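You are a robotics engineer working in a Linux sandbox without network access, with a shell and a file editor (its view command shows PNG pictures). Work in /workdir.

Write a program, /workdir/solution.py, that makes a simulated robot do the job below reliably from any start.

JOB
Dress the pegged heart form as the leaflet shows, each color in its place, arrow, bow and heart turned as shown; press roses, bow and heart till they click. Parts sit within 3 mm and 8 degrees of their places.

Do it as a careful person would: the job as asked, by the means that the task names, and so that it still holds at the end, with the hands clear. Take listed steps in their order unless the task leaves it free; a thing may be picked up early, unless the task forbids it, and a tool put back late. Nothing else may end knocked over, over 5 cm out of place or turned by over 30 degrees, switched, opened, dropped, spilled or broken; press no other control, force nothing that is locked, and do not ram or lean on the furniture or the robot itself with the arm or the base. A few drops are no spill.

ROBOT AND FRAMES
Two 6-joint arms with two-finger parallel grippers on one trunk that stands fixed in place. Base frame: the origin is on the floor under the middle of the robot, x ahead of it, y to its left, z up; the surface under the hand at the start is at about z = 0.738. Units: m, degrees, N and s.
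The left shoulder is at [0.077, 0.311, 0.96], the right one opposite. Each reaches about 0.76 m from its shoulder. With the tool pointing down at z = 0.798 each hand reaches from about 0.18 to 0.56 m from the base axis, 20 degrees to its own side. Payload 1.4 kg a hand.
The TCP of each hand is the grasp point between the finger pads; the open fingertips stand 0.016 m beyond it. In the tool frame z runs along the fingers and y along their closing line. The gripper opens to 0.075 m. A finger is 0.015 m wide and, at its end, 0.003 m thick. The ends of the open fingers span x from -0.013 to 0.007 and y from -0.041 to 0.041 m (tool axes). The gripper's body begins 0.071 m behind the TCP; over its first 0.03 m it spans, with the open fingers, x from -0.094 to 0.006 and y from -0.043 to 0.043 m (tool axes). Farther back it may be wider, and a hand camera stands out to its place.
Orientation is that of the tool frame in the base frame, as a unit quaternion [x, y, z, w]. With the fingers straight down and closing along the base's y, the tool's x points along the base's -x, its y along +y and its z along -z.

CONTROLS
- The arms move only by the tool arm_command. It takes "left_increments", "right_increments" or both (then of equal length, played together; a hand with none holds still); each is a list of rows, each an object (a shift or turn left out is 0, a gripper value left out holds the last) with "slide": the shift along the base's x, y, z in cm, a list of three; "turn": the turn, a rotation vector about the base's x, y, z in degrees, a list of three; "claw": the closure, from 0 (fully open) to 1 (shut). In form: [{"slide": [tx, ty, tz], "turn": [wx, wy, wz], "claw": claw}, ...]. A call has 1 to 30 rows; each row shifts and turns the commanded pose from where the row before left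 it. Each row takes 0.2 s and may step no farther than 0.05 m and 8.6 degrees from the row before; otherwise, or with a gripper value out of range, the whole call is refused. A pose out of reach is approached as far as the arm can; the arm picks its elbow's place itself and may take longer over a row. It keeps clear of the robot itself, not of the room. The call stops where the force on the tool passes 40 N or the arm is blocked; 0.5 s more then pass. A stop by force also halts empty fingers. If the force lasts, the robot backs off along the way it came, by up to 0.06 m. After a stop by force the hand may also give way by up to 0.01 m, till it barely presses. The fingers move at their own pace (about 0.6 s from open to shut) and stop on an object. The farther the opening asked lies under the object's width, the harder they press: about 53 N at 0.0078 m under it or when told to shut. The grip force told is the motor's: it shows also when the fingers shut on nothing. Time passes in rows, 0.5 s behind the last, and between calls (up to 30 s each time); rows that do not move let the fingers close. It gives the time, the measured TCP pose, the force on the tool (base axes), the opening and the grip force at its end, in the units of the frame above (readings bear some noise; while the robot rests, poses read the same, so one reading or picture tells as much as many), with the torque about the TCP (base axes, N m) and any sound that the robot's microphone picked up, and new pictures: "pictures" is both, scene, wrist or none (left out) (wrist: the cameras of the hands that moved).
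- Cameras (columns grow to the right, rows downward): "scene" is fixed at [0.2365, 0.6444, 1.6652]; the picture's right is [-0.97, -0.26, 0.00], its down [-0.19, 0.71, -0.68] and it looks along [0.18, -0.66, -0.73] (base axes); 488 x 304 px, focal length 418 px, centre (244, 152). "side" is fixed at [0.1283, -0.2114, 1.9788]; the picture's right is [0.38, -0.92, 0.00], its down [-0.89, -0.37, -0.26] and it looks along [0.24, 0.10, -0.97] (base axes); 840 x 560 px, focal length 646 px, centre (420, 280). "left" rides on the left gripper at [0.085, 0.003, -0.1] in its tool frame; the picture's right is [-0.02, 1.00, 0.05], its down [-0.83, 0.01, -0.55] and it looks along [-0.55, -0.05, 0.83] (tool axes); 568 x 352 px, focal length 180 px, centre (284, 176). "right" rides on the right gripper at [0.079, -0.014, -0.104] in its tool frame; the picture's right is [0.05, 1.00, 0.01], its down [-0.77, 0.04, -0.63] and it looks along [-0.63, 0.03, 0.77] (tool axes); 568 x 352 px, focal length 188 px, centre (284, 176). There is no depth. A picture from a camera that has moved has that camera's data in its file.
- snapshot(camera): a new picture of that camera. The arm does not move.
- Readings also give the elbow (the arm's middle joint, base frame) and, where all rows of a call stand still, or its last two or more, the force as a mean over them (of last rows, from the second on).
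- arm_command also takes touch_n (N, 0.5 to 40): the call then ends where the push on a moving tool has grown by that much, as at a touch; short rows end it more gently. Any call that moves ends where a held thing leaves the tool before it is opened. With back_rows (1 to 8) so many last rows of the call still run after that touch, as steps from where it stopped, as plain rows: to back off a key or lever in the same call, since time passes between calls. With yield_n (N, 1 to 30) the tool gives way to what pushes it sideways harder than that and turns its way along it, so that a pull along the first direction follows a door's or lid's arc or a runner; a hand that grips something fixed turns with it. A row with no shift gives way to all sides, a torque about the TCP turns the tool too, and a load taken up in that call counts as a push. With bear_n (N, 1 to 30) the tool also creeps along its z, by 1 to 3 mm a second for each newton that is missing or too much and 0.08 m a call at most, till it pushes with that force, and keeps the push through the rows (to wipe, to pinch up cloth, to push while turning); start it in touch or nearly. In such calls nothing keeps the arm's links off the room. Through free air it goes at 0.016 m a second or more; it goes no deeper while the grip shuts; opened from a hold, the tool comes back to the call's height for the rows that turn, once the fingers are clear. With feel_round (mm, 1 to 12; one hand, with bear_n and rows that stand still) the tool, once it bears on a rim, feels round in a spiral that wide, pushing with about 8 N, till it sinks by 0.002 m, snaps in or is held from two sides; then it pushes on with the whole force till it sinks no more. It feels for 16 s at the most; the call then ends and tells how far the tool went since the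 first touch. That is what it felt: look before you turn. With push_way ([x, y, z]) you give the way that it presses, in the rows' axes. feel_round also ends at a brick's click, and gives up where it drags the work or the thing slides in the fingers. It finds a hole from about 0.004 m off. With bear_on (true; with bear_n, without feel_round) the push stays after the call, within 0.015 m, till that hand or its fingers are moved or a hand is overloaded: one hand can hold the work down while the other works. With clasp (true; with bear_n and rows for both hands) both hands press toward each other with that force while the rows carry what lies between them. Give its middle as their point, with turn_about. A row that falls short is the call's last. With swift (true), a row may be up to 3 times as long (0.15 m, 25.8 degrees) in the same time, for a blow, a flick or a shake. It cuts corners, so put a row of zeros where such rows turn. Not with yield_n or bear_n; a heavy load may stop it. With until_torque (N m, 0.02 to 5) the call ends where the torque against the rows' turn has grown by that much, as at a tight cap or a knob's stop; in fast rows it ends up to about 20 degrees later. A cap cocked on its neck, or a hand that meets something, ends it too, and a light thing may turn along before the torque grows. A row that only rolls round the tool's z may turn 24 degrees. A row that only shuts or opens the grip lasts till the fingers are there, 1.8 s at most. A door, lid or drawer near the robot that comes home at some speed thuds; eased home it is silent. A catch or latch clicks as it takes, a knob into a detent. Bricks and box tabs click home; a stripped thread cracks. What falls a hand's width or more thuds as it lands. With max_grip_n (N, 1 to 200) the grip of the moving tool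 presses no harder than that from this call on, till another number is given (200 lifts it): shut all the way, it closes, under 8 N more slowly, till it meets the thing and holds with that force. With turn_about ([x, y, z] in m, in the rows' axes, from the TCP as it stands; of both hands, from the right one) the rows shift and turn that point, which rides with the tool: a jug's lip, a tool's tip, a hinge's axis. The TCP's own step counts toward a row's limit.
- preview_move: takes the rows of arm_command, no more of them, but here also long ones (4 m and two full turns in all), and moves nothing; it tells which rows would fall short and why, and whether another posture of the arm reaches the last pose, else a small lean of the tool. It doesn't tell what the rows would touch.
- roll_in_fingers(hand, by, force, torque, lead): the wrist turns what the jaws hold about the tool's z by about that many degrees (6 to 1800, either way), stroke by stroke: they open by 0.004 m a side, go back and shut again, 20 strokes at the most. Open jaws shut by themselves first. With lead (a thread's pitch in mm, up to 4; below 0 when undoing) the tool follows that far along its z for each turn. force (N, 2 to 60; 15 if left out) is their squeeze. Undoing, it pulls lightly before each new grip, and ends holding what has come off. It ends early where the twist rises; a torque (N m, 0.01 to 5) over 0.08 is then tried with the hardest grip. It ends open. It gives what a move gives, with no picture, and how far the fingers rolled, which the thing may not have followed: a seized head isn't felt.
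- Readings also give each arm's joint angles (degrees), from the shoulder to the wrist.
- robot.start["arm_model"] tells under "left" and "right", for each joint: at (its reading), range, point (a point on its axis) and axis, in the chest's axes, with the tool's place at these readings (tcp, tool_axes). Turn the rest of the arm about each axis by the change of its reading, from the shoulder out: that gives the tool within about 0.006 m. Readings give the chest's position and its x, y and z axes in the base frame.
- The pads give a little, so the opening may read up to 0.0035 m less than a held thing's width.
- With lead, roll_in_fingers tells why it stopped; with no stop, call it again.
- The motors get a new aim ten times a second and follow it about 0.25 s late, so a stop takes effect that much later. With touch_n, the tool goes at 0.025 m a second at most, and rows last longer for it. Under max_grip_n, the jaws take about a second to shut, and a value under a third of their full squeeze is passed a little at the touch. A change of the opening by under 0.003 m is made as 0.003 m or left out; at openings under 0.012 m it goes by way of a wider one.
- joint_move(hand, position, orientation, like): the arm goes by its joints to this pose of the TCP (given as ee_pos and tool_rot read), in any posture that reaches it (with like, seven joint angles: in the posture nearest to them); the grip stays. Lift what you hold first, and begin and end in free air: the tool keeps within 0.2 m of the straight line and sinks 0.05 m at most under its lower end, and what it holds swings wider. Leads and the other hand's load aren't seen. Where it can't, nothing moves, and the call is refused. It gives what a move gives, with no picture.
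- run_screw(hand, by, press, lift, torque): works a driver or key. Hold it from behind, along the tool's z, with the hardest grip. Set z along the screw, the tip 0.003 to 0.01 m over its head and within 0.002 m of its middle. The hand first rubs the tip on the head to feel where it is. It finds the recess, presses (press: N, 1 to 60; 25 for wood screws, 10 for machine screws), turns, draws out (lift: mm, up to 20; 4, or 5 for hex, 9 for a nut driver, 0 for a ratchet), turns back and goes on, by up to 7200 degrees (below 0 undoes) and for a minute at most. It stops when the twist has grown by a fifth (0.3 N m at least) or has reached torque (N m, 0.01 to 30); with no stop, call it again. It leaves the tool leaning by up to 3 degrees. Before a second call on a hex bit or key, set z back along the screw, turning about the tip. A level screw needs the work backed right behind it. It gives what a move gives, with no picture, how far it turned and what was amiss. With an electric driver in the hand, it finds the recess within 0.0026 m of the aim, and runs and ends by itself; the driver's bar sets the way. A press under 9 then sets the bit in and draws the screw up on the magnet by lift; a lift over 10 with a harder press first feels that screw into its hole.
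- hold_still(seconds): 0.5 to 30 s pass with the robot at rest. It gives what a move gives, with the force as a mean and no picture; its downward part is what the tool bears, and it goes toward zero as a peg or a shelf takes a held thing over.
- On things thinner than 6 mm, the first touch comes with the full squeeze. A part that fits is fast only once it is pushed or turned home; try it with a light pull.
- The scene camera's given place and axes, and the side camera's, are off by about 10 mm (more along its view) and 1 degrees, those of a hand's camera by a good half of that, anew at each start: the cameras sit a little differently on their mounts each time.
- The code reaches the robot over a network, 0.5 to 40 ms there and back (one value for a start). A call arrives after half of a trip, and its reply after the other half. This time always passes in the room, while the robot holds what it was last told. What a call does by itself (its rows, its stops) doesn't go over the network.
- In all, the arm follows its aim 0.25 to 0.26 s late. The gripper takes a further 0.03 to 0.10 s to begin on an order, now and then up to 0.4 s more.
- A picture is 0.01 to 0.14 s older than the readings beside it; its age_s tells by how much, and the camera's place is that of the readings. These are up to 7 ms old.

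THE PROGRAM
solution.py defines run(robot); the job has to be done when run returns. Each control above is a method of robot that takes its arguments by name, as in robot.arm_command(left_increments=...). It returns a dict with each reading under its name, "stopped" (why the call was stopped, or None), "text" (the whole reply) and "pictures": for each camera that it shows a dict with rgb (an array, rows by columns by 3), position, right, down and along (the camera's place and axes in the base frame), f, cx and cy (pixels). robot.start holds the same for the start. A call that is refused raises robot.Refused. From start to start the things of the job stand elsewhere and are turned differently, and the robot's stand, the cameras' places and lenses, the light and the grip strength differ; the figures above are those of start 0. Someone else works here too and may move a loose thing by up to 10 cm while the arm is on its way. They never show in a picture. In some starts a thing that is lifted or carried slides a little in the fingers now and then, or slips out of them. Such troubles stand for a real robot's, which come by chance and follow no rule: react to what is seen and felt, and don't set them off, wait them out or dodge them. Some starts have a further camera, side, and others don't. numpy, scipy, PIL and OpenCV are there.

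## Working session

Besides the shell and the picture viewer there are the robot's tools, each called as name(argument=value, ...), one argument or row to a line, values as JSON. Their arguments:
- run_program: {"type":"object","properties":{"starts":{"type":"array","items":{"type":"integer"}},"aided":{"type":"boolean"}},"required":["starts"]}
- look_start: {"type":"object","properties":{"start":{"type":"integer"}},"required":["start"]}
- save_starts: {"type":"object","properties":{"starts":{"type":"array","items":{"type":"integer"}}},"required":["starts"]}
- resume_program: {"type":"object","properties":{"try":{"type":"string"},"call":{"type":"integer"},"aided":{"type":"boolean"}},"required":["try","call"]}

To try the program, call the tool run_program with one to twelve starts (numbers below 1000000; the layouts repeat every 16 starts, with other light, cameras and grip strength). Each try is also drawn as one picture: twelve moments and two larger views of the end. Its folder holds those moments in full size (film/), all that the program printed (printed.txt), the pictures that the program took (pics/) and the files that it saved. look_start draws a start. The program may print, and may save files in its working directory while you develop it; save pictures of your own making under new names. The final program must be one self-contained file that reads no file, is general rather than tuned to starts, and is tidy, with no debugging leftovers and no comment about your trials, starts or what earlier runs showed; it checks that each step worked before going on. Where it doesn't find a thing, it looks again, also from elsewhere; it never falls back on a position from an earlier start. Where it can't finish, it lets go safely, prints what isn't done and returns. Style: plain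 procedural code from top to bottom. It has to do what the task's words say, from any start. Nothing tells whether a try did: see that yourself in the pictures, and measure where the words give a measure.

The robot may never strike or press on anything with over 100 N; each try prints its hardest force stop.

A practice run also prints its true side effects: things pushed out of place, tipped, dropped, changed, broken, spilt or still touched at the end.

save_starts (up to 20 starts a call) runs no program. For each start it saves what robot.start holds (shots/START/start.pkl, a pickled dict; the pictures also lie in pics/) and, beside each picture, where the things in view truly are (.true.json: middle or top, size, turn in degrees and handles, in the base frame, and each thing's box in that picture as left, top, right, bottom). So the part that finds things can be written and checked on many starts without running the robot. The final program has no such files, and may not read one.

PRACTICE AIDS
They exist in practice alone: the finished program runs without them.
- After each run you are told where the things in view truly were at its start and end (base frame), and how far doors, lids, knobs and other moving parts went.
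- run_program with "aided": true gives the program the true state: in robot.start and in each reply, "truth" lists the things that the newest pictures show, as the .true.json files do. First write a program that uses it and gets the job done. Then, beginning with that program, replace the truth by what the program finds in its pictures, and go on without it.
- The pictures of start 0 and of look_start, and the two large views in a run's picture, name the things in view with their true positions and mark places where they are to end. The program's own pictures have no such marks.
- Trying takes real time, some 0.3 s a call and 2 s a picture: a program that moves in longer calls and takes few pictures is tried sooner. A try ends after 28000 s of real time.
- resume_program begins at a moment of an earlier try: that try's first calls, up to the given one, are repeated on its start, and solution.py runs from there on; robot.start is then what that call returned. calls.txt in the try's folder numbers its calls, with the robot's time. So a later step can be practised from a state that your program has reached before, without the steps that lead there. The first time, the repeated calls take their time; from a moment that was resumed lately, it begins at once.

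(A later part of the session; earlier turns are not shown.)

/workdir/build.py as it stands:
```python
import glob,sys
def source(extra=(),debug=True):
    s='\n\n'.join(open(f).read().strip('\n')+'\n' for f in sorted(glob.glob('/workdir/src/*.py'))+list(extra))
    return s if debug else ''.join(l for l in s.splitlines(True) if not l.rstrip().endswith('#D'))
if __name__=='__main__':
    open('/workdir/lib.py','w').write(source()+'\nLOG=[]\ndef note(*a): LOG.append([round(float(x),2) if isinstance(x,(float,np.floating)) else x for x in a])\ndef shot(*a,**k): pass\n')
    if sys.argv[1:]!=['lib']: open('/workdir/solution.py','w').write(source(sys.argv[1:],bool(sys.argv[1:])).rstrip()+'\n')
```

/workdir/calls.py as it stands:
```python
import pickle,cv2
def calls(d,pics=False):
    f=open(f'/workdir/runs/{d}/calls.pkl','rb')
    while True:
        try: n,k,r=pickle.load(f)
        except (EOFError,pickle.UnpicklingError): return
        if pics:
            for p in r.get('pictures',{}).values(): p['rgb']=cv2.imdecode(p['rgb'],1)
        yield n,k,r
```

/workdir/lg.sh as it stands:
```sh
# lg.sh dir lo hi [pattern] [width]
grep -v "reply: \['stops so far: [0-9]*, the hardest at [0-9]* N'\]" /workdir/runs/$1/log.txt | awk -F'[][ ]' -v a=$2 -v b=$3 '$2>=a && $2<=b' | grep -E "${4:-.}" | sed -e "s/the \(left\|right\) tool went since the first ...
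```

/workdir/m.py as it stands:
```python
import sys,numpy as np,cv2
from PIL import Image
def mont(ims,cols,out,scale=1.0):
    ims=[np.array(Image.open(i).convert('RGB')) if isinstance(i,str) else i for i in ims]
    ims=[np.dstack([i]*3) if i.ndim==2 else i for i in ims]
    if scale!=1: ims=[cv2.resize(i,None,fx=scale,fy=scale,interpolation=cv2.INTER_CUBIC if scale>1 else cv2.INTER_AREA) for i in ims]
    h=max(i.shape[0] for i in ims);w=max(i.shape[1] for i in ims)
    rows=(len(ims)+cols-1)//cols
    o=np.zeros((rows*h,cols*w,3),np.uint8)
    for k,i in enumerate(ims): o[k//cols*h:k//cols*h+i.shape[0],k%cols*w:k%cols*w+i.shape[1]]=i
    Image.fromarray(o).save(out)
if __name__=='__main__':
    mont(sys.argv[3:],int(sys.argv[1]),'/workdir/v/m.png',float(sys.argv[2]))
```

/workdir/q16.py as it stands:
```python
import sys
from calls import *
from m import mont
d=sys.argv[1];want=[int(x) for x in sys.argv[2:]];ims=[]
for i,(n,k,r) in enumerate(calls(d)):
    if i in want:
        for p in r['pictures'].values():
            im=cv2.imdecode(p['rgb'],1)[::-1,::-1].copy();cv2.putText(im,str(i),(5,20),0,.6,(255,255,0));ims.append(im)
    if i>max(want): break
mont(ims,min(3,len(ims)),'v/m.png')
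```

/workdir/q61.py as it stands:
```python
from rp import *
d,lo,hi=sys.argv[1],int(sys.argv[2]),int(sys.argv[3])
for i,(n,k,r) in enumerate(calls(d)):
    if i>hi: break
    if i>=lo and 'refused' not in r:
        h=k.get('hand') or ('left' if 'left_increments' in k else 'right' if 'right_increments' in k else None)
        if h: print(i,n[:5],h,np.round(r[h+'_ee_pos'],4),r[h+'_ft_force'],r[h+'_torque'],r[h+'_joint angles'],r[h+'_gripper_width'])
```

```bash
cd /workdir && ./lg.sh 032_start2009 95 128 . 150 | head -24; python3 q61.py 032_start2009 101 112; (timeout 500 python3 q71.py 0 6 > o1.txt 2>&1 & timeout 500 python3 q71.py 6 12 > o2.txt 2>&1; wait); cat o1.txt o2.txt | cut -c1-200
```

```text
[95 196] sight [ 0.55 -0.81 -0. ] 0.9251 [ 0.22 -0.06 1. 1.02] 0.7037
[96 198] sight [-0.38 -1.33 -0.49] 0.9748 [ 1.75 1.33 -1.48 -1.72] 0.7209
[97 200] sight [ 0.35 -0.92 -0.25] 1.1129 [ 1.32 0.33 -0.56 0.82] 0.6875
[97 200] down [-3.65 -1.8 -1.15 -0.08 0.64 -0.69]
[98 201] steered 1 [0. 0.21 0. 0.54 0.21 0. ]
[99 203] grip [-0.48 0.94 -0.27] 1.1892 [-0.24 1.3 -0.1 -0. 0.04 0. ] 0.7286 slide 1.4425 0.0418 
[102 211] grip [-0.71 -0.05 -0.47] 1.2365 [-0.11 0.1 0.31 -0. 0.04 -0. ] 0.6338 slide 0.2251 0.0418 
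[102 211] form [-0.63 0.81 0.66 -0.27 0.36 0.18] 0.9522
[103 212] grip [-0.35 -0.02 -0.23] 1.1742 [-0.86 -0.05 0.73 0. 0.05 -0. ] 0.7571 slide 0.0309 0.0418 
[103 212] form [ 0.03 -1.9 1.31 -0.33 0.05 -0.36] 0.9244
[103 212] before [-4.85 3.4 6.22 0.56 1.03 0.08]
[109 220] steered 6 [0. 0.38 0. 0.41 0.1 0. ]
[110 223] reply: ['the force on the tool passed its limit at 40 N (the readings are from after the stop)
[112 225] lowered [-0.08 0.04 -0.48] 0.0041 [-2.3 1.5 5.4]
[113 242] reply: [' [0.0009, 0.0009, -0.0001]']
[113 242] felt [ 1.06 1.16 -1.15] 0
[115 243] grip [-0.37 -0.27 -0.27] 1.1676 [-0.38 0.1 0.28 0. 0. -0. ] 0.7429 slide 0.1267 0.0418 
[115 243] form [-0.34 1.58 0.36 -0.16 0.18 0.18] 0.9391
[115 243] LOWERED 0 [-0.32 -0.52 7.09 -3.22 0.46 -0.54] [-0.5 0.1 3.7]
[116 245] grip [-0.48 0.36 -0.31] 1.1582 [-0.21 0.12 0.34 0. 0.03 -0. ] 0.6901 slide 0.2175 0.0418 
[116 245] form [ 0.45 0.32 0.36 -0.23 0.22 0.1 ] 0.9653
[116 245] before [ 3.13 -2.21 8.68 -0.72 -0.4 -0.26]
[120 250] steered 4 [0. 0.57 0. 0.07 0.67 0. ]
[121 252] dab [-0.63 0.3 ] [ 0.34 0.24 -0.46] 11.0
101 joint right [ 0.43 -0.04  0.8 ] [-0.2, 0.4, -0.4] [-0.01, -0.02, 0.01] [35.4, 41.8, 0.0, 89.1, 30.3, 92.0, 5.5] 0.0418
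102 arm_c right [ 0.32 -0.44  0.82] [-1.5, 0.6, 0.3] [-0.02, -0.01, -0.05] [-28.1, 10.4, 0.0, 130.5, 21.3, 91.2, 2.5] 0.0418
103 arm_c right [ 0.32 -0.44  0.8 ] [-0.6, -0.5, -0.4] [-0.01, 0.04, -0.02] [-27.7, 14.5, 0.0, 132.9, 15.3, 91.3, 2.5] 0.0418
104 arm_c right [ 0.33 -0.44  0.8 ] [0.0, 0.2, -0.5] [0.01, -0.05, 0.02] [-27.7, 14.5, 0.0, 132.9, 13.4, 91.3, 2.5] 0.0418
105 arm_c right [ 0.33 -0.44  0.8 ] [-0.1, 0.3, 0.3] [0.02, 0.01, -0.04] [-27.7, 14.7, 0.0, 132.9, 13.1, 91.3, 2.5] 0.0418
106 arm_c right [ 0.33 -0.45  0.8 ] [-0.3, -0.4, 0.6] [-0.01, 0.01, 0.03] [-27.7, 14.7, 0.0, 132.9, 12.7, 91.7, 2.5] 0.0418
107 arm_c right [ 0.33 -0.45  0.8 ] [-0.8, -0.3, -0.2] [0.02, -0.04, 0.01] [-27.7, 14.7, 0.0, 132.9, 12.8, 91.7, 2.5] 0.0418
108 arm_c right [ 0.33 -0.45  0.8 ] [-1.3, 1.1, -0.9] [0.01, -0.02, -0.02] [-27.7, 14.7, 0.0, 132.9, 12.8, 91.7, 2.5] 0.0418
109 arm_c right [ 0.33 -0.45  0.8 ] [-0.9, -0.2, -0.6] [0.01, -0.05, 0.02] [-27.7, 14.7, 0.0, 132.9, 13.1, 91.7, 2.5] 0.0418
110 arm_c right [ 0.33 -0.44  0.79] [0.1, 0.1, 0.7] [0.01, 0.02, 0.01] [-27.8, 16.4, 0.0, 132.8, 13.2, 91.6, 2.5] 0.0418
111 joint right [ 0.33 -0.44  0.79] [-0.6, 0.4, 0.7] [0.03, -0.01, -0.02] [-27.8, 16.4, 0.0, 132.8, 13.2, 91.6, 2.5] 0.0418
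112 arm_c right [ 0.33 -0.44  0.79] [-2.3, 1.5, 5.4] [0.01, -0.03, 0.02] [-27.8, 16.6, 0.0, 132.6, 13.4, 91.6, 2.5] 0.0418
0 start1613 [ 32.04 -16.06] r0.30 t180 y263: >w42,93,c10 >w42,0,c5 OK 2.9 66s
1 _start335 [59.84 19.68] r0.53 t62 y152: >w44,0,c3 OK 1.6 12s
2 start1613 [41.49  6.4 ] r0.42 t98 y216: >w42,98,c18 >w42,98,c16 >w42,6,c8 OK 2.6 158s
3 start1612 [39.05 10.37] r0.37 t62 y156: >w42,0,c5 OK 1.7 6s
4 start1610 [31.1   2.08] r0.37 t62 y196: >w42,0,c4 OK 1.1 13s
5 start1608 [30.46 18.89] r0.26 t62 y84: >w45,0,c2 OK 0.7 15s
6 _start334 [29.76 32.8 ] r0.22 t98 y228: >w42,98,c17 >w42,6,c7 OK 0.9 70s
7 start1615 [50.51 14.32] r0.47 t180 y108: >w44,96,c5 >w44,0,c2 OK 0.9 29s
8 start1610 [43.06 17.8 ] r0.37 t98 y134: >w42,6,c8 OK 1.9 35s
9 _start334 [26.66 20.58] r0.23 t148 y258: >w42,70,c5 >w42,0,c3 OK 0.9 32s
10 start1611 [38.18 15.33] r0.34 t98 y185: >w44,6,c6 OK 0.7 30s
11 _start326 [53.69 30.69] r0.50 t98 y334: >w47,98,c16 >w47,6,c5 OK 1.1 63s
```

```bash
cd /workdir && python3 build.py dev.py && python3 -c "import solution"
```

```text
(no output)
```

run_program(
  starts=[1606,1610,2011,2006,2010,2022,2027,2003,2012,2013],
)

```text
start 1606: the program ran to its end; ended at 1028 s after 489 calls; force stops 0; side effects: none; picture: runs/033_start1606/film.png
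truly, at the start (base frame, m): pegged heart form middle [0.503, -0.092, 0.757], turned -75.0 degrees; cupid arrow middle [0.619, -0.456, 0.752], turned 53.0 degrees; pop-on rose middle [0.467, 0.15, 0.761], turned -2.0 degrees; pop-on rose middle [0.522, 0.286, 0.761], turned -122.0 degrees; pop-on rose middle [0.504, 0.335, 0.753], turned 4.0 degrees; pop-on rose middle [0.62, 0.196, 0.753], turned 35.0 degrees; pop-on rose middle [0.377, 0.213, 0.761], turned 85.0 degrees; pop-on rose middle [0.545, 0.193, 0.761], turned -83.0 degrees; pop-on rose middle [0.279, 0.147, 0.761], turned 130.0 degrees; pop-on rose middle [0.448, 0.236, 0.761], turned -73.0 degrees; pop-on rose middle [0.549, 0.131, 0.761], turned -121.0 degrees; pop-on rose middle [0.427, 0.099, 0.761], turned 108.0 degrees; pop-on rose middle [0.252, 0.262, 0.753], turned -66.0 degrees; ribbon bow middle [0.608, -0.3, 0.75], turned -97.0 degrees; pop-on heart middle [0.406, -0.295, 0.749], turned -1.0 degrees; wreath project board middle [0.49, -0.103, 0.737], turned -77.0 degrees
truly, at the end (base frame, m): pegged heart form middle [0.467, -0.088, 0.757], turned -92.0 degrees; cupid arrow middle [0.474, -0.116, 0.773], turned -67.0 degrees; pop-on rose middle [0.464, -0.215, 0.782], turned -46.0 degrees; pop-on rose middle [0.472, 0.039, 0.782], turned -89.0 degrees; pop-on rose middle [0.339, -0.084, 0.782], turned -55.0 degrees; pop-on rose middle [0.581, 0.019, 0.782], turned 22.0 degrees; pop-on rose middle [0.38, -0.128, 0.782], turned 43.0 degrees; pop-on rose middle [0.383, -0.043, 0.782], turned -11.0 degrees; pop-on rose middle [0.574, -0.202, 0.782], turned 71.0 degrees; pop-on rose middle [0.422, -0.172, 0.782], turned -105.0 degrees; pop-on rose middle [0.597, -0.038, 0.782], turned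 -150.0 degrees; pop-on rose middle [0.594, -0.146, 0.782], turned 123.0 degrees; pop-on rose middle [0.53, 0.05, 0.782], turned -138.0 degrees; ribbon bow middle [0.558, -0.095, 0.771], turned -87.0 degrees; pop-on heart middle [0.477, -0.119, 0.783], turned -69.0 degrees
The form is dressed.

start 1610: the program ran to its end; ended at 1289 s after 622 calls; force stops 0; side effects: none; picture: runs/033_start1610/film.png
truly, at the start (base frame, m): pegged heart form middle [0.374, -0.182, 0.758], turned -67.0 degrees; cupid arrow middle [0.349, -0.509, 0.754], turned -173.0 degrees; pop-on rose middle [0.537, 0.092, 0.753], turned 59.0 degrees; pop-on rose middle [0.52, 0.262, 0.753], turned -67.0 degrees; pop-on rose middle [0.342, 0.014, 0.762], turned 65.0 degrees; pop-on rose middle [0.456, 0.166, 0.762], turned -179.0 degrees; pop-on rose middle [0.425, 0.257, 0.753], turned 62.0 degrees; pop-on rose middle [0.301, 0.099, 0.762], turned -49.0 degrees; pop-on rose middle [0.387, 0.1, 0.762], turned -29.0 degrees; pop-on rose middle [0.182, -0.031, 0.762], turned -85.0 degrees; pop-on rose middle [0.231, 0.081, 0.762], turned -81.0 degrees; pop-on rose middle [0.285, 0.177, 0.762], turned -100.0 degrees; pop-on rose middle [0.269, 0.002, 0.762], turned 72.0 degrees; ribbon bow middle [0.441, -0.411, 0.752], turned -105.0 degrees; pop-on heart middle [0.326, -0.404, 0.751], turned -98.0 degrees; wreath project board middle [0.355, -0.192, 0.739], turned -85.0 degrees
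truly, at the end (base frame, m): pegged heart form middle [0.372, -0.182, 0.758], turned -67.0 degrees; cupid arrow middle [0.388, -0.201, 0.773], turned -43.0 degrees; pop-on rose middle [0.266, -0.226, 0.781], turned 0.0 degrees; pop-on rose middle [0.329, -0.076, 0.781], turned -171.0 degrees; pop-on rose middle [0.418, -0.286, 0.781], turned 5.0 degrees; pop-on rose middle [0.425, -0.052, 0.781], turned 153.0 degrees; pop-on rose middle [0.287, -0.176, 0.781], turned -27.0 degrees; pop-on rose middle [0.502, -0.234, 0.781], turned -66.0 degrees; pop-on rose middle [0.316, -0.247, 0.781], turned -121.0 degrees; pop-on rose middle [0.372, -0.046, 0.781], turned -180.0 degrees; pop-on rose middle [0.367, -0.267, 0.781], turned -128.0 degrees; pop-on rose middle [0.46, -0.092, 0.781], turned 139.0 degrees; pop-on rose middle [0.497, -0.181, 0.781], turned 85.0 degrees; ribbon bow middle [0.447, -0.147, 0.771], turned -67.0 degrees; pop-on heart middle [0.392, -0.202, 0.782], turned -44.0 degrees; wreath project board middle [0.355, -0.192, 0.739], turned -85.0 degrees
Trying again: the arrow sits askew in the fingers
Trying again: the arrow sits askew in the fingers
The form is dressed.

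start 2011: the program ran to its end; ended at 1260 s after 566 calls; force stops 0; side effects: none; picture: runs/033_start2011/film.png
truly, at the start (base frame, m): pegged heart form middle [0.472, -0.129, 0.766], turned -80.0 degrees; cupid arrow middle [0.588, -0.518, 0.762], turned 165.0 degrees; pop-on rose middle [0.547, 0.093, 0.77], turned -21.0 degrees; pop-on rose middle [0.479, 0.168, 0.77], turned 84.0 degrees; pop-on rose middle [0.372, 0.082, 0.77], turned -87.0 degrees; pop-on rose middle [0.231, 0.131, 0.77], turned -127.0 degrees; pop-on rose middle [0.52, 0.263, 0.77], turned -143.0 degrees; pop-on rose middle [0.413, 0.158, 0.77], turned 78.0 degrees; pop-on rose middle [0.249, 0.276, 0.761], turned 119.0 degrees; pop-on rose middle [0.35, 0.003, 0.77], turned 1.0 degrees; pop-on rose middle [0.582, 0.2, 0.761], turned -102.0 degrees; pop-on rose middle [0.333, 0.245, 0.761], turned -80.0 degrees; pop-on rose middle [0.423, 0.246, 0.77], turned 46.0 degrees; ribbon bow middle [0.592, -0.347, 0.76], turned -96.0 degrees; pop-on heart middle [0.466, -0.412, 0.758], turned 4.0 degrees; wreath project board middle [0.471, -0.146, 0.747], turned -76.0 degrees
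truly, at the end (base frame, m): pegged heart form middle [0.443, -0.142, 0.766], turned -80.0 degrees; cupid arrow middle [0.454, -0.165, 0.781], turned -55.0 degrees; pop-on rose middle [0.324, -0.164, 0.79], turned -47.0 degrees; pop-on rose middle [0.422, -0.025, 0.79], turned 97.0 degrees; pop-on rose middle [0.465, -0.259, 0.79], turned -147.0 degrees; pop-on rose middle [0.371, -0.196, 0.79], turned 109.0 degrees; pop-on rose middle [0.526, -0.022, 0.79], turned -174.0 degrees; pop-on rose middle [0.563, -0.225, 0.79], turned 63.0 degrees; pop-on rose middle [0.356, -0.117, 0.79], turned 36.0 degrees; pop-on rose middle [0.473, -0.003, 0.79], turned 45.0 degrees; pop-on rose middle [0.552, -0.071, 0.79], turned -151.0 degrees; pop-on rose middle [0.57, -0.17, 0.79], turned -76.0 degrees; pop-on rose middle [0.417, -0.228, 0.79], turned -29.0 degrees; ribbon bow middle [0.525, -0.129, 0.78], turned -80.0 degrees; pop-on heart middle [0.458, -0.168, 0.79], turned -56.0 degrees
The form is dressed.

start 2006: the program ran to its end; ended at 1005 s after 466 calls; force stops 0; side effects: none; picture: runs/033_start2006/film.png
truly, at the start (base frame, m): pegged heart form middle [0.503, -0.092, 0.757], turned -75.0 degrees; cupid arrow middle [0.619, -0.456, 0.752], turned 53.0 degrees; pop-on rose middle [0.467, 0.15, 0.761], turned -2.0 degrees; pop-on rose middle [0.522, 0.286, 0.761], turned -122.0 degrees; pop-on rose middle [0.504, 0.335, 0.753], turned 4.0 degrees; pop-on rose middle [0.62, 0.196, 0.753], turned 35.0 degrees; pop-on rose middle [0.377, 0.213, 0.761], turned 85.0 degrees; pop-on rose middle [0.545, 0.193, 0.761], turned -83.0 degrees; pop-on rose middle [0.279, 0.147, 0.761], turned 130.0 degrees; pop-on rose middle [0.448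, 0.236, 0.761], turned -73.0 degrees; pop-on rose middle [0.549, 0.131, 0.761], turned -121.0 degrees; pop-on rose middle [0.427, 0.099, 0.761], turned 108.0 degrees; pop-on rose middle [0.252, 0.262, 0.753], turned -66.0 degrees; ribbon bow middle [0.608, -0.3, 0.75], turned -97.0 degrees; pop-on heart middle [0.406, -0.295, 0.749], turned -1.0 degrees; wreath project board middle [0.49, -0.103, 0.737], turned -77.0 degrees
truly, at the end (base frame, m): pegged heart form middle [0.467, -0.088, 0.757], turned -92.0 degrees; cupid arrow middle [0.473, -0.116, 0.773], turned -68.0 degrees; pop-on rose middle [0.463, -0.215, 0.782], turned -47.0 degrees; pop-on rose middle [0.473, 0.039, 0.782], turned -90.0 degrees; pop-on rose middle [0.339, -0.083, 0.782], turned -57.0 degrees; pop-on rose middle [0.581, 0.018, 0.782], turned 16.0 degrees; pop-on rose middle [0.38, -0.128, 0.782], turned 42.0 degrees; pop-on rose middle [0.383, -0.042, 0.782], turned 9.0 degrees; pop-on rose middle [0.573, -0.202, 0.782], turned 72.0 degrees; pop-on rose middle [0.421, -0.172, 0.782], turned -102.0 degrees; pop-on rose middle [0.597, -0.039, 0.782], turned -149.0 degrees; pop-on rose middle [0.593, -0.147, 0.782], turned 118.0 degrees; pop-on rose middle [0.531, 0.049, 0.782], turned -161.0 degrees; ribbon bow middle [0.558, -0.095, 0.771], turned -95.0 degrees; pop-on heart middle [0.477, -0.119, 0.783], turned -68.0 degrees
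The form is dressed.

start 2010: the program ran to its end; ended at 1351 s after 619 calls; force stops 0; side effects: none; picture: runs/033_start2010/film.png
truly, at the start (base frame, m): pegged heart form middle [0.374, -0.182, 0.758], turned -67.0 degrees; cupid arrow middle [0.349, -0.509, 0.754], turned -173.0 degrees; pop-on rose middle [0.537, 0.092, 0.753], turned 59.0 degrees; pop-on rose middle [0.521, 0.262, 0.753], turned -67.0 degrees; pop-on rose middle [0.342, 0.013, 0.762], turned 65.0 degrees; pop-on rose middle [0.456, 0.166, 0.762], turned -179.0 degrees; pop-on rose middle [0.426, 0.257, 0.753], turned 62.0 degrees; pop-on rose middle [0.301, 0.099, 0.762], turned -49.0 degrees; pop-on rose middle [0.387, 0.1, 0.762], turned -29.0 degrees; pop-on rose middle [0.182, -0.031, 0.762], turned -85.0 degrees; pop-on rose middle [0.231, 0.081, 0.762], turned -81.0 degrees; pop-on rose middle [0.285, 0.177, 0.762], turned -100.0 degrees; pop-on rose middle [0.269, 0.002, 0.762], turned 72.0 degrees; ribbon bow middle [0.441, -0.411, 0.752], turned -105.0 degrees; pop-on heart middle [0.326, -0.404, 0.751], turned -98.0 degrees; wreath project board middle [0.355, -0.192, 0.739], turned -85.0 degrees
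truly, at the end (base frame, m): pegged heart form middle [0.373, -0.182, 0.758], turned -67.0 degrees; cupid arrow middle [0.388, -0.202, 0.773], turned -43.0 degrees; pop-on rose middle [0.267, -0.227, 0.781], turned 1.0 degrees; pop-on rose middle [0.329, -0.077, 0.781], turned -168.0 degrees; pop-on rose middle [0.418, -0.287, 0.781], turned 4.0 degrees; pop-on rose middle [0.425, -0.052, 0.781], turned 152.0 degrees; pop-on rose middle [0.287, -0.177, 0.781], turned -30.0 degrees; pop-on rose middle [0.502, -0.235, 0.781], turned -64.0 degrees; pop-on rose middle [0.317, -0.247, 0.781], turned -123.0 degrees; pop-on rose middle [0.372, -0.046, 0.781], turned 178.0 degrees; pop-on rose middle [0.367, -0.268, 0.781], turned -124.0 degrees; pop-on rose middle [0.46, -0.092, 0.781], turned 142.0 degrees; pop-on rose middle [0.498, -0.182, 0.781], turned 85.0 degrees; ribbon bow middle [0.447, -0.148, 0.771], turned -68.0 degrees; pop-on heart middle [0.392, -0.203, 0.782], turned -43.0 degrees; wreath project board middle [0.355, -0.192, 0.739], turned -85.0 degrees
Trying again: no way to take the arrow
The form is dressed.

start 2022: the program ran to its end; ended at 1106 s after 512 calls; force stops 0; side effects: none; picture: runs/033_start2022/film.png
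truly, at the start (base frame, m): pegged heart form middle [0.503, -0.092, 0.757], turned -75.0 degrees; cupid arrow middle [0.619, -0.456, 0.752], turned 53.0 degrees; pop-on rose middle [0.467, 0.15, 0.761], turned -2.0 degrees; pop-on rose middle [0.522, 0.286, 0.761], turned -122.0 degrees; pop-on rose middle [0.504, 0.335, 0.753], turned 4.0 degrees; pop-on rose middle [0.62, 0.196, 0.753], turned 35.0 degrees; pop-on rose middle [0.377, 0.213, 0.761], turned 85.0 degrees; pop-on rose middle [0.545, 0.193, 0.761], turned -83.0 degrees; pop-on rose middle [0.279, 0.147, 0.761], turned 130.0 degrees; pop-on rose middle [0.448, 0.236, 0.761], turned -73.0 degrees; pop-on rose middle [0.549, 0.131, 0.761], turned -121.0 degrees; pop-on rose middle [0.427, 0.099, 0.761], turned 108.0 degrees; pop-on rose middle [0.252, 0.262, 0.753], turned -66.0 degrees; ribbon bow middle [0.608, -0.3, 0.75], turned -97.0 degrees; pop-on heart middle [0.406, -0.295, 0.749], turned -1.0 degrees; wreath project board middle [0.49, -0.103, 0.737], turned -77.0 degrees
truly, at the end (base frame, m): pegged heart form middle [0.466, -0.091, 0.757], turned -93.0 degrees; cupid arrow middle [0.472, -0.119, 0.773], turned -69.0 degrees; pop-on rose middle [0.461, -0.218, 0.782], turned -46.0 degrees; pop-on rose middle [0.474, 0.036, 0.782], turned -89.0 degrees; pop-on rose middle [0.338, -0.084, 0.782], turned -55.0 degrees; pop-on rose middle [0.582, 0.013, 0.782], turned 6.0 degrees; pop-on rose middle [0.379, -0.129, 0.782], turned 39.0 degrees; pop-on rose middle [0.383, -0.044, 0.782], turned -8.0 degrees; pop-on rose middle [0.571, -0.207, 0.782], turned 72.0 degrees; pop-on rose middle [0.597, -0.044, 0.782], turned -97.0 degrees; pop-on rose middle [0.592, -0.152, 0.782], turned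 -119.0 degrees; pop-on rose middle [0.532, 0.045, 0.782], turned -149.0 degrees; pop-on rose middle [0.419, -0.174, 0.782], turned 178.0 degrees; ribbon bow middle [0.557, -0.099, 0.771], turned -93.0 degrees; pop-on heart middle [0.476, -0.122, 0.783], turned -69.0 degrees
The form is dressed.

start 2027: the program ran to its end; ended at 1265 s after 568 calls; force stops 0; side effects: none; picture: runs/033_start2027/film.png
truly, at the start (base frame, m): pegged heart form middle [0.472, -0.129, 0.766], turned -80.0 degrees; cupid arrow middle [0.588, -0.518, 0.762], turned 165.0 degrees; pop-on rose middle [0.547, 0.093, 0.77], turned -21.0 degrees; pop-on rose middle [0.479, 0.168, 0.77], turned 84.0 degrees; pop-on rose middle [0.372, 0.082, 0.77], turned -87.0 degrees; pop-on rose middle [0.231, 0.131, 0.77], turned -127.0 degrees; pop-on rose middle [0.52, 0.263, 0.77], turned -143.0 degrees; pop-on rose middle [0.413, 0.158, 0.77], turned 78.0 degrees; pop-on rose middle [0.249, 0.276, 0.761], turned 119.0 degrees; pop-on rose middle [0.35, 0.003, 0.77], turned 1.0 degrees; pop-on rose middle [0.582, 0.2, 0.761], turned -102.0 degrees; pop-on rose middle [0.333, 0.245, 0.761], turned -80.0 degrees; pop-on rose middle [0.423, 0.246, 0.77], turned 46.0 degrees; ribbon bow middle [0.592, -0.347, 0.76], turned -96.0 degrees; pop-on heart middle [0.466, -0.412, 0.758], turned 4.0 degrees; wreath project board middle [0.471, -0.146, 0.747], turned -76.0 degrees
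truly, at the end (base frame, m): pegged heart form middle [0.41, -0.196, 0.766], turned -79.0 degrees; cupid arrow middle [0.422, -0.22, 0.781], turned -55.0 degrees; pop-on rose middle [0.292, -0.219, 0.79], turned -62.0 degrees; pop-on rose middle [0.389, -0.079, 0.79], turned 89.0 degrees; pop-on rose middle [0.434, -0.313, 0.79], turned -148.0 degrees; pop-on rose middle [0.339, -0.251, 0.79], turned 115.0 degrees; pop-on rose middle [0.492, -0.075, 0.79], turned 169.0 degrees; pop-on rose middle [0.531, -0.279, 0.79], turned 63.0 degrees; pop-on rose middle [0.324, -0.172, 0.79], turned -59.0 degrees; pop-on rose middle [0.538, -0.224, 0.79], turned 31.0 degrees; pop-on rose middle [0.44, -0.057, 0.79], turned -86.0 degrees; pop-on rose middle [0.519, -0.124, 0.79], turned 178.0 degrees; pop-on rose middle [0.386, -0.283, 0.79], turned -51.0 degrees; ribbon bow middle [0.492, -0.182, 0.78], turned -79.0 degrees; pop-on heart middle [0.426, -0.222, 0.79], turned -56.0 degrees
The form is dressed.

start 2003: the program ran to its end; ended at 1106 s after 507 calls; force stops 0; side effects: none; picture: runs/033_start2003/film.png
truly, at the start (base frame, m): pegged heart form middle [0.357, -0.09, 0.764], turned -89.0 degrees; cupid arrow middle [0.283, -0.518, 0.758], turned -34.0 degrees; pop-on rose middle [0.542, 0.274, 0.759], turned -34.0 degrees; pop-on rose middle [0.296, 0.098, 0.768], turned -109.0 degrees; pop-on rose middle [0.296, 0.262, 0.768], turned 160.0 degrees; pop-on rose middle [0.447, 0.167, 0.768], turned -53.0 degrees; pop-on rose middle [0.591, 0.116, 0.759], turned 25.0 degrees; pop-on rose middle [0.465, 0.242, 0.768], turned -117.0 degrees; pop-on rose middle [0.252, 0.171, 0.768], turned -140.0 degrees; pop-on rose middle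 [0.529, 0.168, 0.768], turned -141.0 degrees; pop-on rose middle [0.387, 0.153, 0.768], turned -63.0 degrees; pop-on rose middle [0.403, 0.36, 0.759], turned 5.0 degrees; pop-on rose middle [0.36, 0.102, 0.768], turned -15.0 degrees; ribbon bow middle [0.365, -0.347, 0.757], turned -123.0 degrees; pop-on heart middle [0.217, -0.338, 0.757], turned 79.0 degrees; wreath project board middle [0.35, -0.109, 0.745], turned -103.0 degrees
truly, at the end (base frame, m): pegged heart form middle [0.356, -0.09, 0.764], turned -89.0 degrees; cupid arrow middle [0.364, -0.115, 0.78], turned -65.0 degrees; pop-on rose middle [0.355, 0.031, 0.788], turned -32.0 degrees; pop-on rose middle [0.36, -0.21, 0.788], turned -153.0 degrees; pop-on rose middle [0.234, -0.092, 0.788], turned -80.0 degrees; pop-on rose middle [0.276, -0.132, 0.788], turned -98.0 degrees; pop-on rose middle [0.274, -0.051, 0.788], turned -80.0 degrees; pop-on rose middle [0.458, 0.017, 0.788], turned -148.0 degrees; pop-on rose middle [0.463, -0.192, 0.788], turned 163.0 degrees; pop-on rose middle [0.477, -0.036, 0.788], turned 175.0 degrees; pop-on rose middle [0.317, -0.172, 0.788], turned -90.0 degrees; pop-on rose middle [0.409, 0.044, 0.788], turned 24.0 degrees; pop-on rose middle [0.479, -0.139, 0.788], turned -15.0 degrees; ribbon bow middle [0.443, -0.087, 0.778], turned -89.0 degrees; pop-on heart middle [0.367, -0.118, 0.789], turned -65.0 degrees
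The form is dressed.

start 2012: the program crashed; ended at 2247 s after 1001 calls; force stops 0; side effects: rose bow is still touched; picture: runs/033_start2012/film.png
truly, at the start (base frame, m): pegged heart form middle [0.391, -0.303, 0.755], turned -97.0 degrees; cupid arrow middle [0.324, -0.658, 0.75], turned -9.0 degrees; pop-on rose middle [0.443, -0.123, 0.759], turned 24.0 degrees; pop-on rose middle [0.496, 0.004, 0.759], turned -156.0 degrees; pop-on rose middle [0.43, 0.154, 0.75], turned -2.0 degrees; pop-on rose middle [0.339, -0.025, 0.759], turned -148.0 degrees; pop-on rose middle [0.451, -0.048, 0.759], turned -149.0 degrees; pop-on rose middle [0.55, 0.109, 0.75], turned 136.0 degrees; pop-on rose middle [0.332, -0.08, 0.759], turned -98.0 degrees; pop-on rose middle [0.578, -0.016, 0.759], turned -106.0 degrees; pop-on rose middle [0.619, -0.094, 0.75], turned 130.0 degrees; pop-on rose middle [0.364, 0.06, 0.759], turned -15.0 degrees; pop-on rose middle [0.417, 0.019, 0.759], turned -22.0 degrees; ribbon bow middle [0.401, -0.525, 0.749], turned -123.0 degrees; pop-on heart middle [0.462, -0.593, 0.748], turned -16.0 degrees; wreath project board middle [0.384, -0.297, 0.736], turned -103.0 degrees
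truly, at the end (base frame, m): pegged heart form middle [0.39, -0.303, 0.755], turned -98.0 degrees; cupid arrow middle [0.393, -0.327, 0.769], turned -73.0 degrees; pop-on rose middle [0.406, -0.19, 0.778], turned -20.0 degrees; pop-on rose middle [0.376, -0.415, 0.778], turned 142.0 degrees; pop-on rose middle [0.276, -0.288, 0.778], turned 72.0 degrees; pop-on rose middle [0.501, -0.218, 0.778], turned 106.0 degrees; pop-on rose middle [0.475, -0.413, 0.778], turned -165.0 degrees; pop-on rose middle [0.319, -0.255, 0.778], turned 92.0 degrees; pop-on rose middle [0.309, -0.331, 0.778], turned 173.0 degrees; pop-on rose middle [0.342, -0.374, 0.778], turned 165.0 degrees; pop-on rose middle [0.459, -0.186, 0.778], turned 102.0 degrees; pop-on rose middle [0.498, -0.366, 0.778], turned 1.0 degrees; pop-on rose middle [0.51, -0.27, 0.778], turned -128.0 degrees; ribbon bow middle [0.404, -0.526, 0.783], turned -122.0 degrees; pop-on heart middle [0.462, -0.593, 0.748], turned -16.0 degrees; wreath project board middle [0.384, -0.297, 0.736], turned -103.0 degrees
Trying again: the fingers did not close on the red rose
Trying again: the fingers did not close on the red rose
Trying again: the fingers did not close on the red rose
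Trying again: the fingers did not close on the red rose
Trying again: the fingers did not close on the red rose
Trying again: the fingers did not close on the red rose
Trying again: the fingers did not close on the red rose
Traceback (most recent call last):
  File "solution.py", line 2112, in run
    attempt(world, dress_form)
    ~~~~~~~^^^^^^^^^^^^^^^^^^^
  File "solution.py", line 2099, in attempt
    action(world, *arguments)
    ~~~~~~^^^^^^^^^^^^^^^^^^^
  File "solution.py", line 2082, in dress_form
    work_on(world, steps[0])
    ~~~~~~~^^^^^^^^^^^^^^^^^
  File "solution.py", line 2036, in work_on
    mount(world, move, step)
    ~~~~~^^^^^^^^^^^^^^^^^^^
  File "solution.py", line 2008, in mount
    seat(world, move)
    ~~~~^^^^^^^^^^^^^
  File "solution.py", line 1912, in seat
    travel(world, arm, withdrawn(arm["plan"], 0.045), rest=2, picture=True)
    ~~~~~~^^^^^^^^^^^^^^^^^^^^^^^^^^^^^^^^^^^^^^^^^^^^^^^^^^^^^^^^^^^^^^^^^
  File "solution.py", line 551, in travel
    reset_aim(arm)
    ~~~~~~~~~^^^^^
  File "solution.py", line 350, in reset_aim
    take_readings(arm, arm["robot"].joint_move(hand=arm["name"], position=pose[:3, 3].tolist(), like=arm["angles"],
                       ~~~~~~~~~~~~~~~~~~~~~~~^^^^^^^^^^^^^^^^^^^^^^^^^^^^^^^^^^^^^^^^^^^^^^^^^^^^^^^^^^^^^^^^^^^^^
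  File "solution.py", line 2131, in f
    if _time.time()-_T0>_LIMIT[0] or s.n>1000: raise TimeoutError('watchdog')
                                               ^^^^^^^^^^^^^^^^^^^^^^^^^^^^^^
TimeoutError: watchdog

start 2013: the program ran to its end; ended at 1490 s after 638 calls; force stops 0; side effects: none; picture: runs/033_start2013/film.png
truly, at the start (base frame, m): pegged heart form middle [0.301, -0.311, 0.759], turned -119.0 degrees; cupid arrow middle [0.231, -0.739, 0.746], turned -11.0 degrees; pop-on rose middle [0.402, 0.019, 0.763], turned -25.0 degrees; pop-on rose middle [0.455, -0.153, 0.763], turned -161.0 degrees; pop-on rose middle [0.359, 0.121, 0.755], turned 106.0 degrees; pop-on rose middle [0.279, 0.038, 0.763], turned 102.0 degrees; pop-on rose middle [0.523, 0.091, 0.755], turned -87.0 degrees; pop-on rose middle [0.354, -0.13, 0.763], turned 33.0 degrees; pop-on rose middle [0.381, -0.075, 0.763], turned -85.0 degrees; pop-on rose middle [0.289, -0.095, 0.763], turned -118.0 degrees; pop-on rose middle [0.463, -0.07, 0.763], turned 53.0 degrees; pop-on rose middle [0.296, -0.025, 0.763], turned 3.0 degrees; pop-on rose middle [0.229, -0.045, 0.763], turned 2.0 degrees; ribbon bow middle [0.327, -0.554, 0.753], turned -121.0 degrees; pop-on heart middle [0.139, -0.563, 0.752], turned 116.0 degrees; wreath project board middle [0.303, -0.326, 0.74], turned -101.0 degrees
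truly, at the end (base frame, m): pegged heart form middle [0.324, -0.307, 0.759], turned -122.0 degrees; cupid arrow middle [0.316, -0.332, 0.774], turned -98.0 degrees; pop-on rose middle [0.386, -0.211, 0.782], turned -72.0 degrees; pop-on rose middle [0.264, -0.404, 0.782], turned 110.0 degrees; pop-on rose middle [0.226, -0.246, 0.782], turned -55.0 degrees; pop-on rose middle [0.461, -0.277, 0.782], turned -35.0 degrees; pop-on rose middle [0.279, -0.234, 0.782], turned -89.0 degrees; pop-on rose middle [0.238, -0.299, 0.782], turned -33.0 degrees; pop-on rose middle [0.354, -0.444, 0.782], turned -129.0 degrees; pop-on rose middle [0.25, -0.352, 0.782], turned 94.0 degrees; pop-on rose middle [0.395, -0.41, 0.782], turned 51.0 degrees; pop-on rose middle [0.448, -0.328, 0.782], turned 20.0 degrees; pop-on rose middle [0.436, -0.23, 0.782], turned -131.0 degrees; ribbon bow middle [0.39, -0.355, 0.772], turned -123.0 degrees; pop-on heart middle [0.317, -0.336, 0.782], turned -99.0 degrees; wreath project board middle [0.303, -0.326, 0.74], turned -101.0 degrees
The form is dressed.
```

```bash
cd /workdir && ./lg.sh 033_start2012 100 760 "=====|width|down" 130 | head -34; rm -f v/m.png; python3 q16.py 033_start2012 $(./lg.sh 033_start2012 130 480 "\] (down|width)" | sed 's/\[\([0-9]*\).*/\1/' | head -6); grep -h "relay red" runs/03[01]_start{332,1612}/log.txt 2>/dev/null
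```

```text
[109 225] ===== red rose [ 43.83 -13.06] R tilt20>20 roll35>-2 =1.0
[113 235] down [-4.77 0.11 -0.65 -0.36 0.63 0.5 ]
[152 309] ===== relay red rose [42.83 14.51] L tilt48>-36 roll-4>51 =6.2 [38.41 22.95] 96.0
[158 345] down [-3.21 1.26 -1.4 0.4 0.68 -0.04]
[160 349] width 0.0 0.0419
[227 479] ===== relay red rose [44.48 13.87] L tilt48>-36 roll23>52 =6.4 [38.77 17.84] 96.0
[233 513] down [ 0.9 -0.27 0.7 -0.17 0.24 -0.1 ]
[234 515] width 0.0 0.0419
[300 648] ===== relay red rose [46.13 13.49] L tilt48>-36 roll-34>50 =6.5 [37.17 20.89] 96.0
[306 687] down [-5.15 1.53 -2.98 0.42 1.04 0.06]
[308 690] width 0.0 0.0419
[378 830] ===== relay red rose [47.37 11.81] L tilt48>-36 roll-3>51 =6.4 [37.33 20.96] 96.0
[384 875] down [ 0.76 1.44 0.58 0.17 -0. 0.15]
[385 877] width 0.0 0.0419
[449 1006] ===== relay red rose [50.55 9.25] L tilt48>-36 roll11>52 =6.4 [39.05 20.13] 96.0
[455 1041] down [ 0.05 0.89 0.61 0.06 0.11 -0.15]
[456 1043] width 0.0 0.0419
[522 1175] ===== relay red rose [52.41 9.13] L tilt48>-36 roll-15>50 =6.3 [36.28 20.68] 96.0
[528 1212] down [-1.03 0.8 0.18 0.18 0.33 0.27]
[529 1214] width 0.0 0.0419
[593 1340] ===== relay red rose [53.3 8.15] L tilt48>-36 roll11>52 =9.8 [40.17 21.51] 96.0
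[599 1382] down [ 0.26 0.07 1.68 -0.02 0.35 -0.17]
[600 1383] width 0.0 0.0419
[672 1525] ===== relay red rose [54.89 8.23] R tilt40>-42 roll6>-39 =11.4 [ 27.18 -45.43] 98.0
[676 1558] down [-2.8 0.75 -1.44 -0.4 0.38 0.12]
[683 1575] set down [-2.87 5.35 0.81 1.36 0.66 0.3 ] [-0.1 -0.2 -0.4]
[700 1616] ===== relay red rose [ 26.52 -45.41] R tilt25>-37 roll-69>-29 =5.3 [ 29.37 -50. ] 0.0
[707 1650] down [-5.59 2.8 -2.01 0.7 0.51 -0.38]
[715 1665] set down [-0.74 0.69 2.52 0.06 0.43 0.2 ] [-0.2 -0.6 1.3]
[732 1702] ===== red rose [ 28.97 -49.68] R tilt20>20 roll-18>-96 =3.0
[739 1718] down [-5.1 4.03 -1.89 0.53 0.64 -0.55]
[754 1742] ===== cream rose [44.97 -5.62] R tilt20>20 roll-2>32 =1.1
[758 1755] down [-3.28 -4.03 0.31 -0.55 0.55 -0.96]
[152 309] ===== relay red rose [43.26 14.46] L tilt48>-48 roll-5>42 =5.3 [38.38 22.98] 84.0
[182 400] ===== relay red rose [38.8  23.14] R tilt48>-50 roll-5>-36 =6.4 [ 27.11 -49.03] 0.0
[163 327] ===== relay red rose [42.95 14.89] L tilt48>-48 roll-5>42 =5.4 [38.47 23.02] 84.0
[194 417] ===== relay red rose [38.49 23.74] R tilt48>-14 roll1>1 =4.9 [ 27.82 -54.26] 0.0
```

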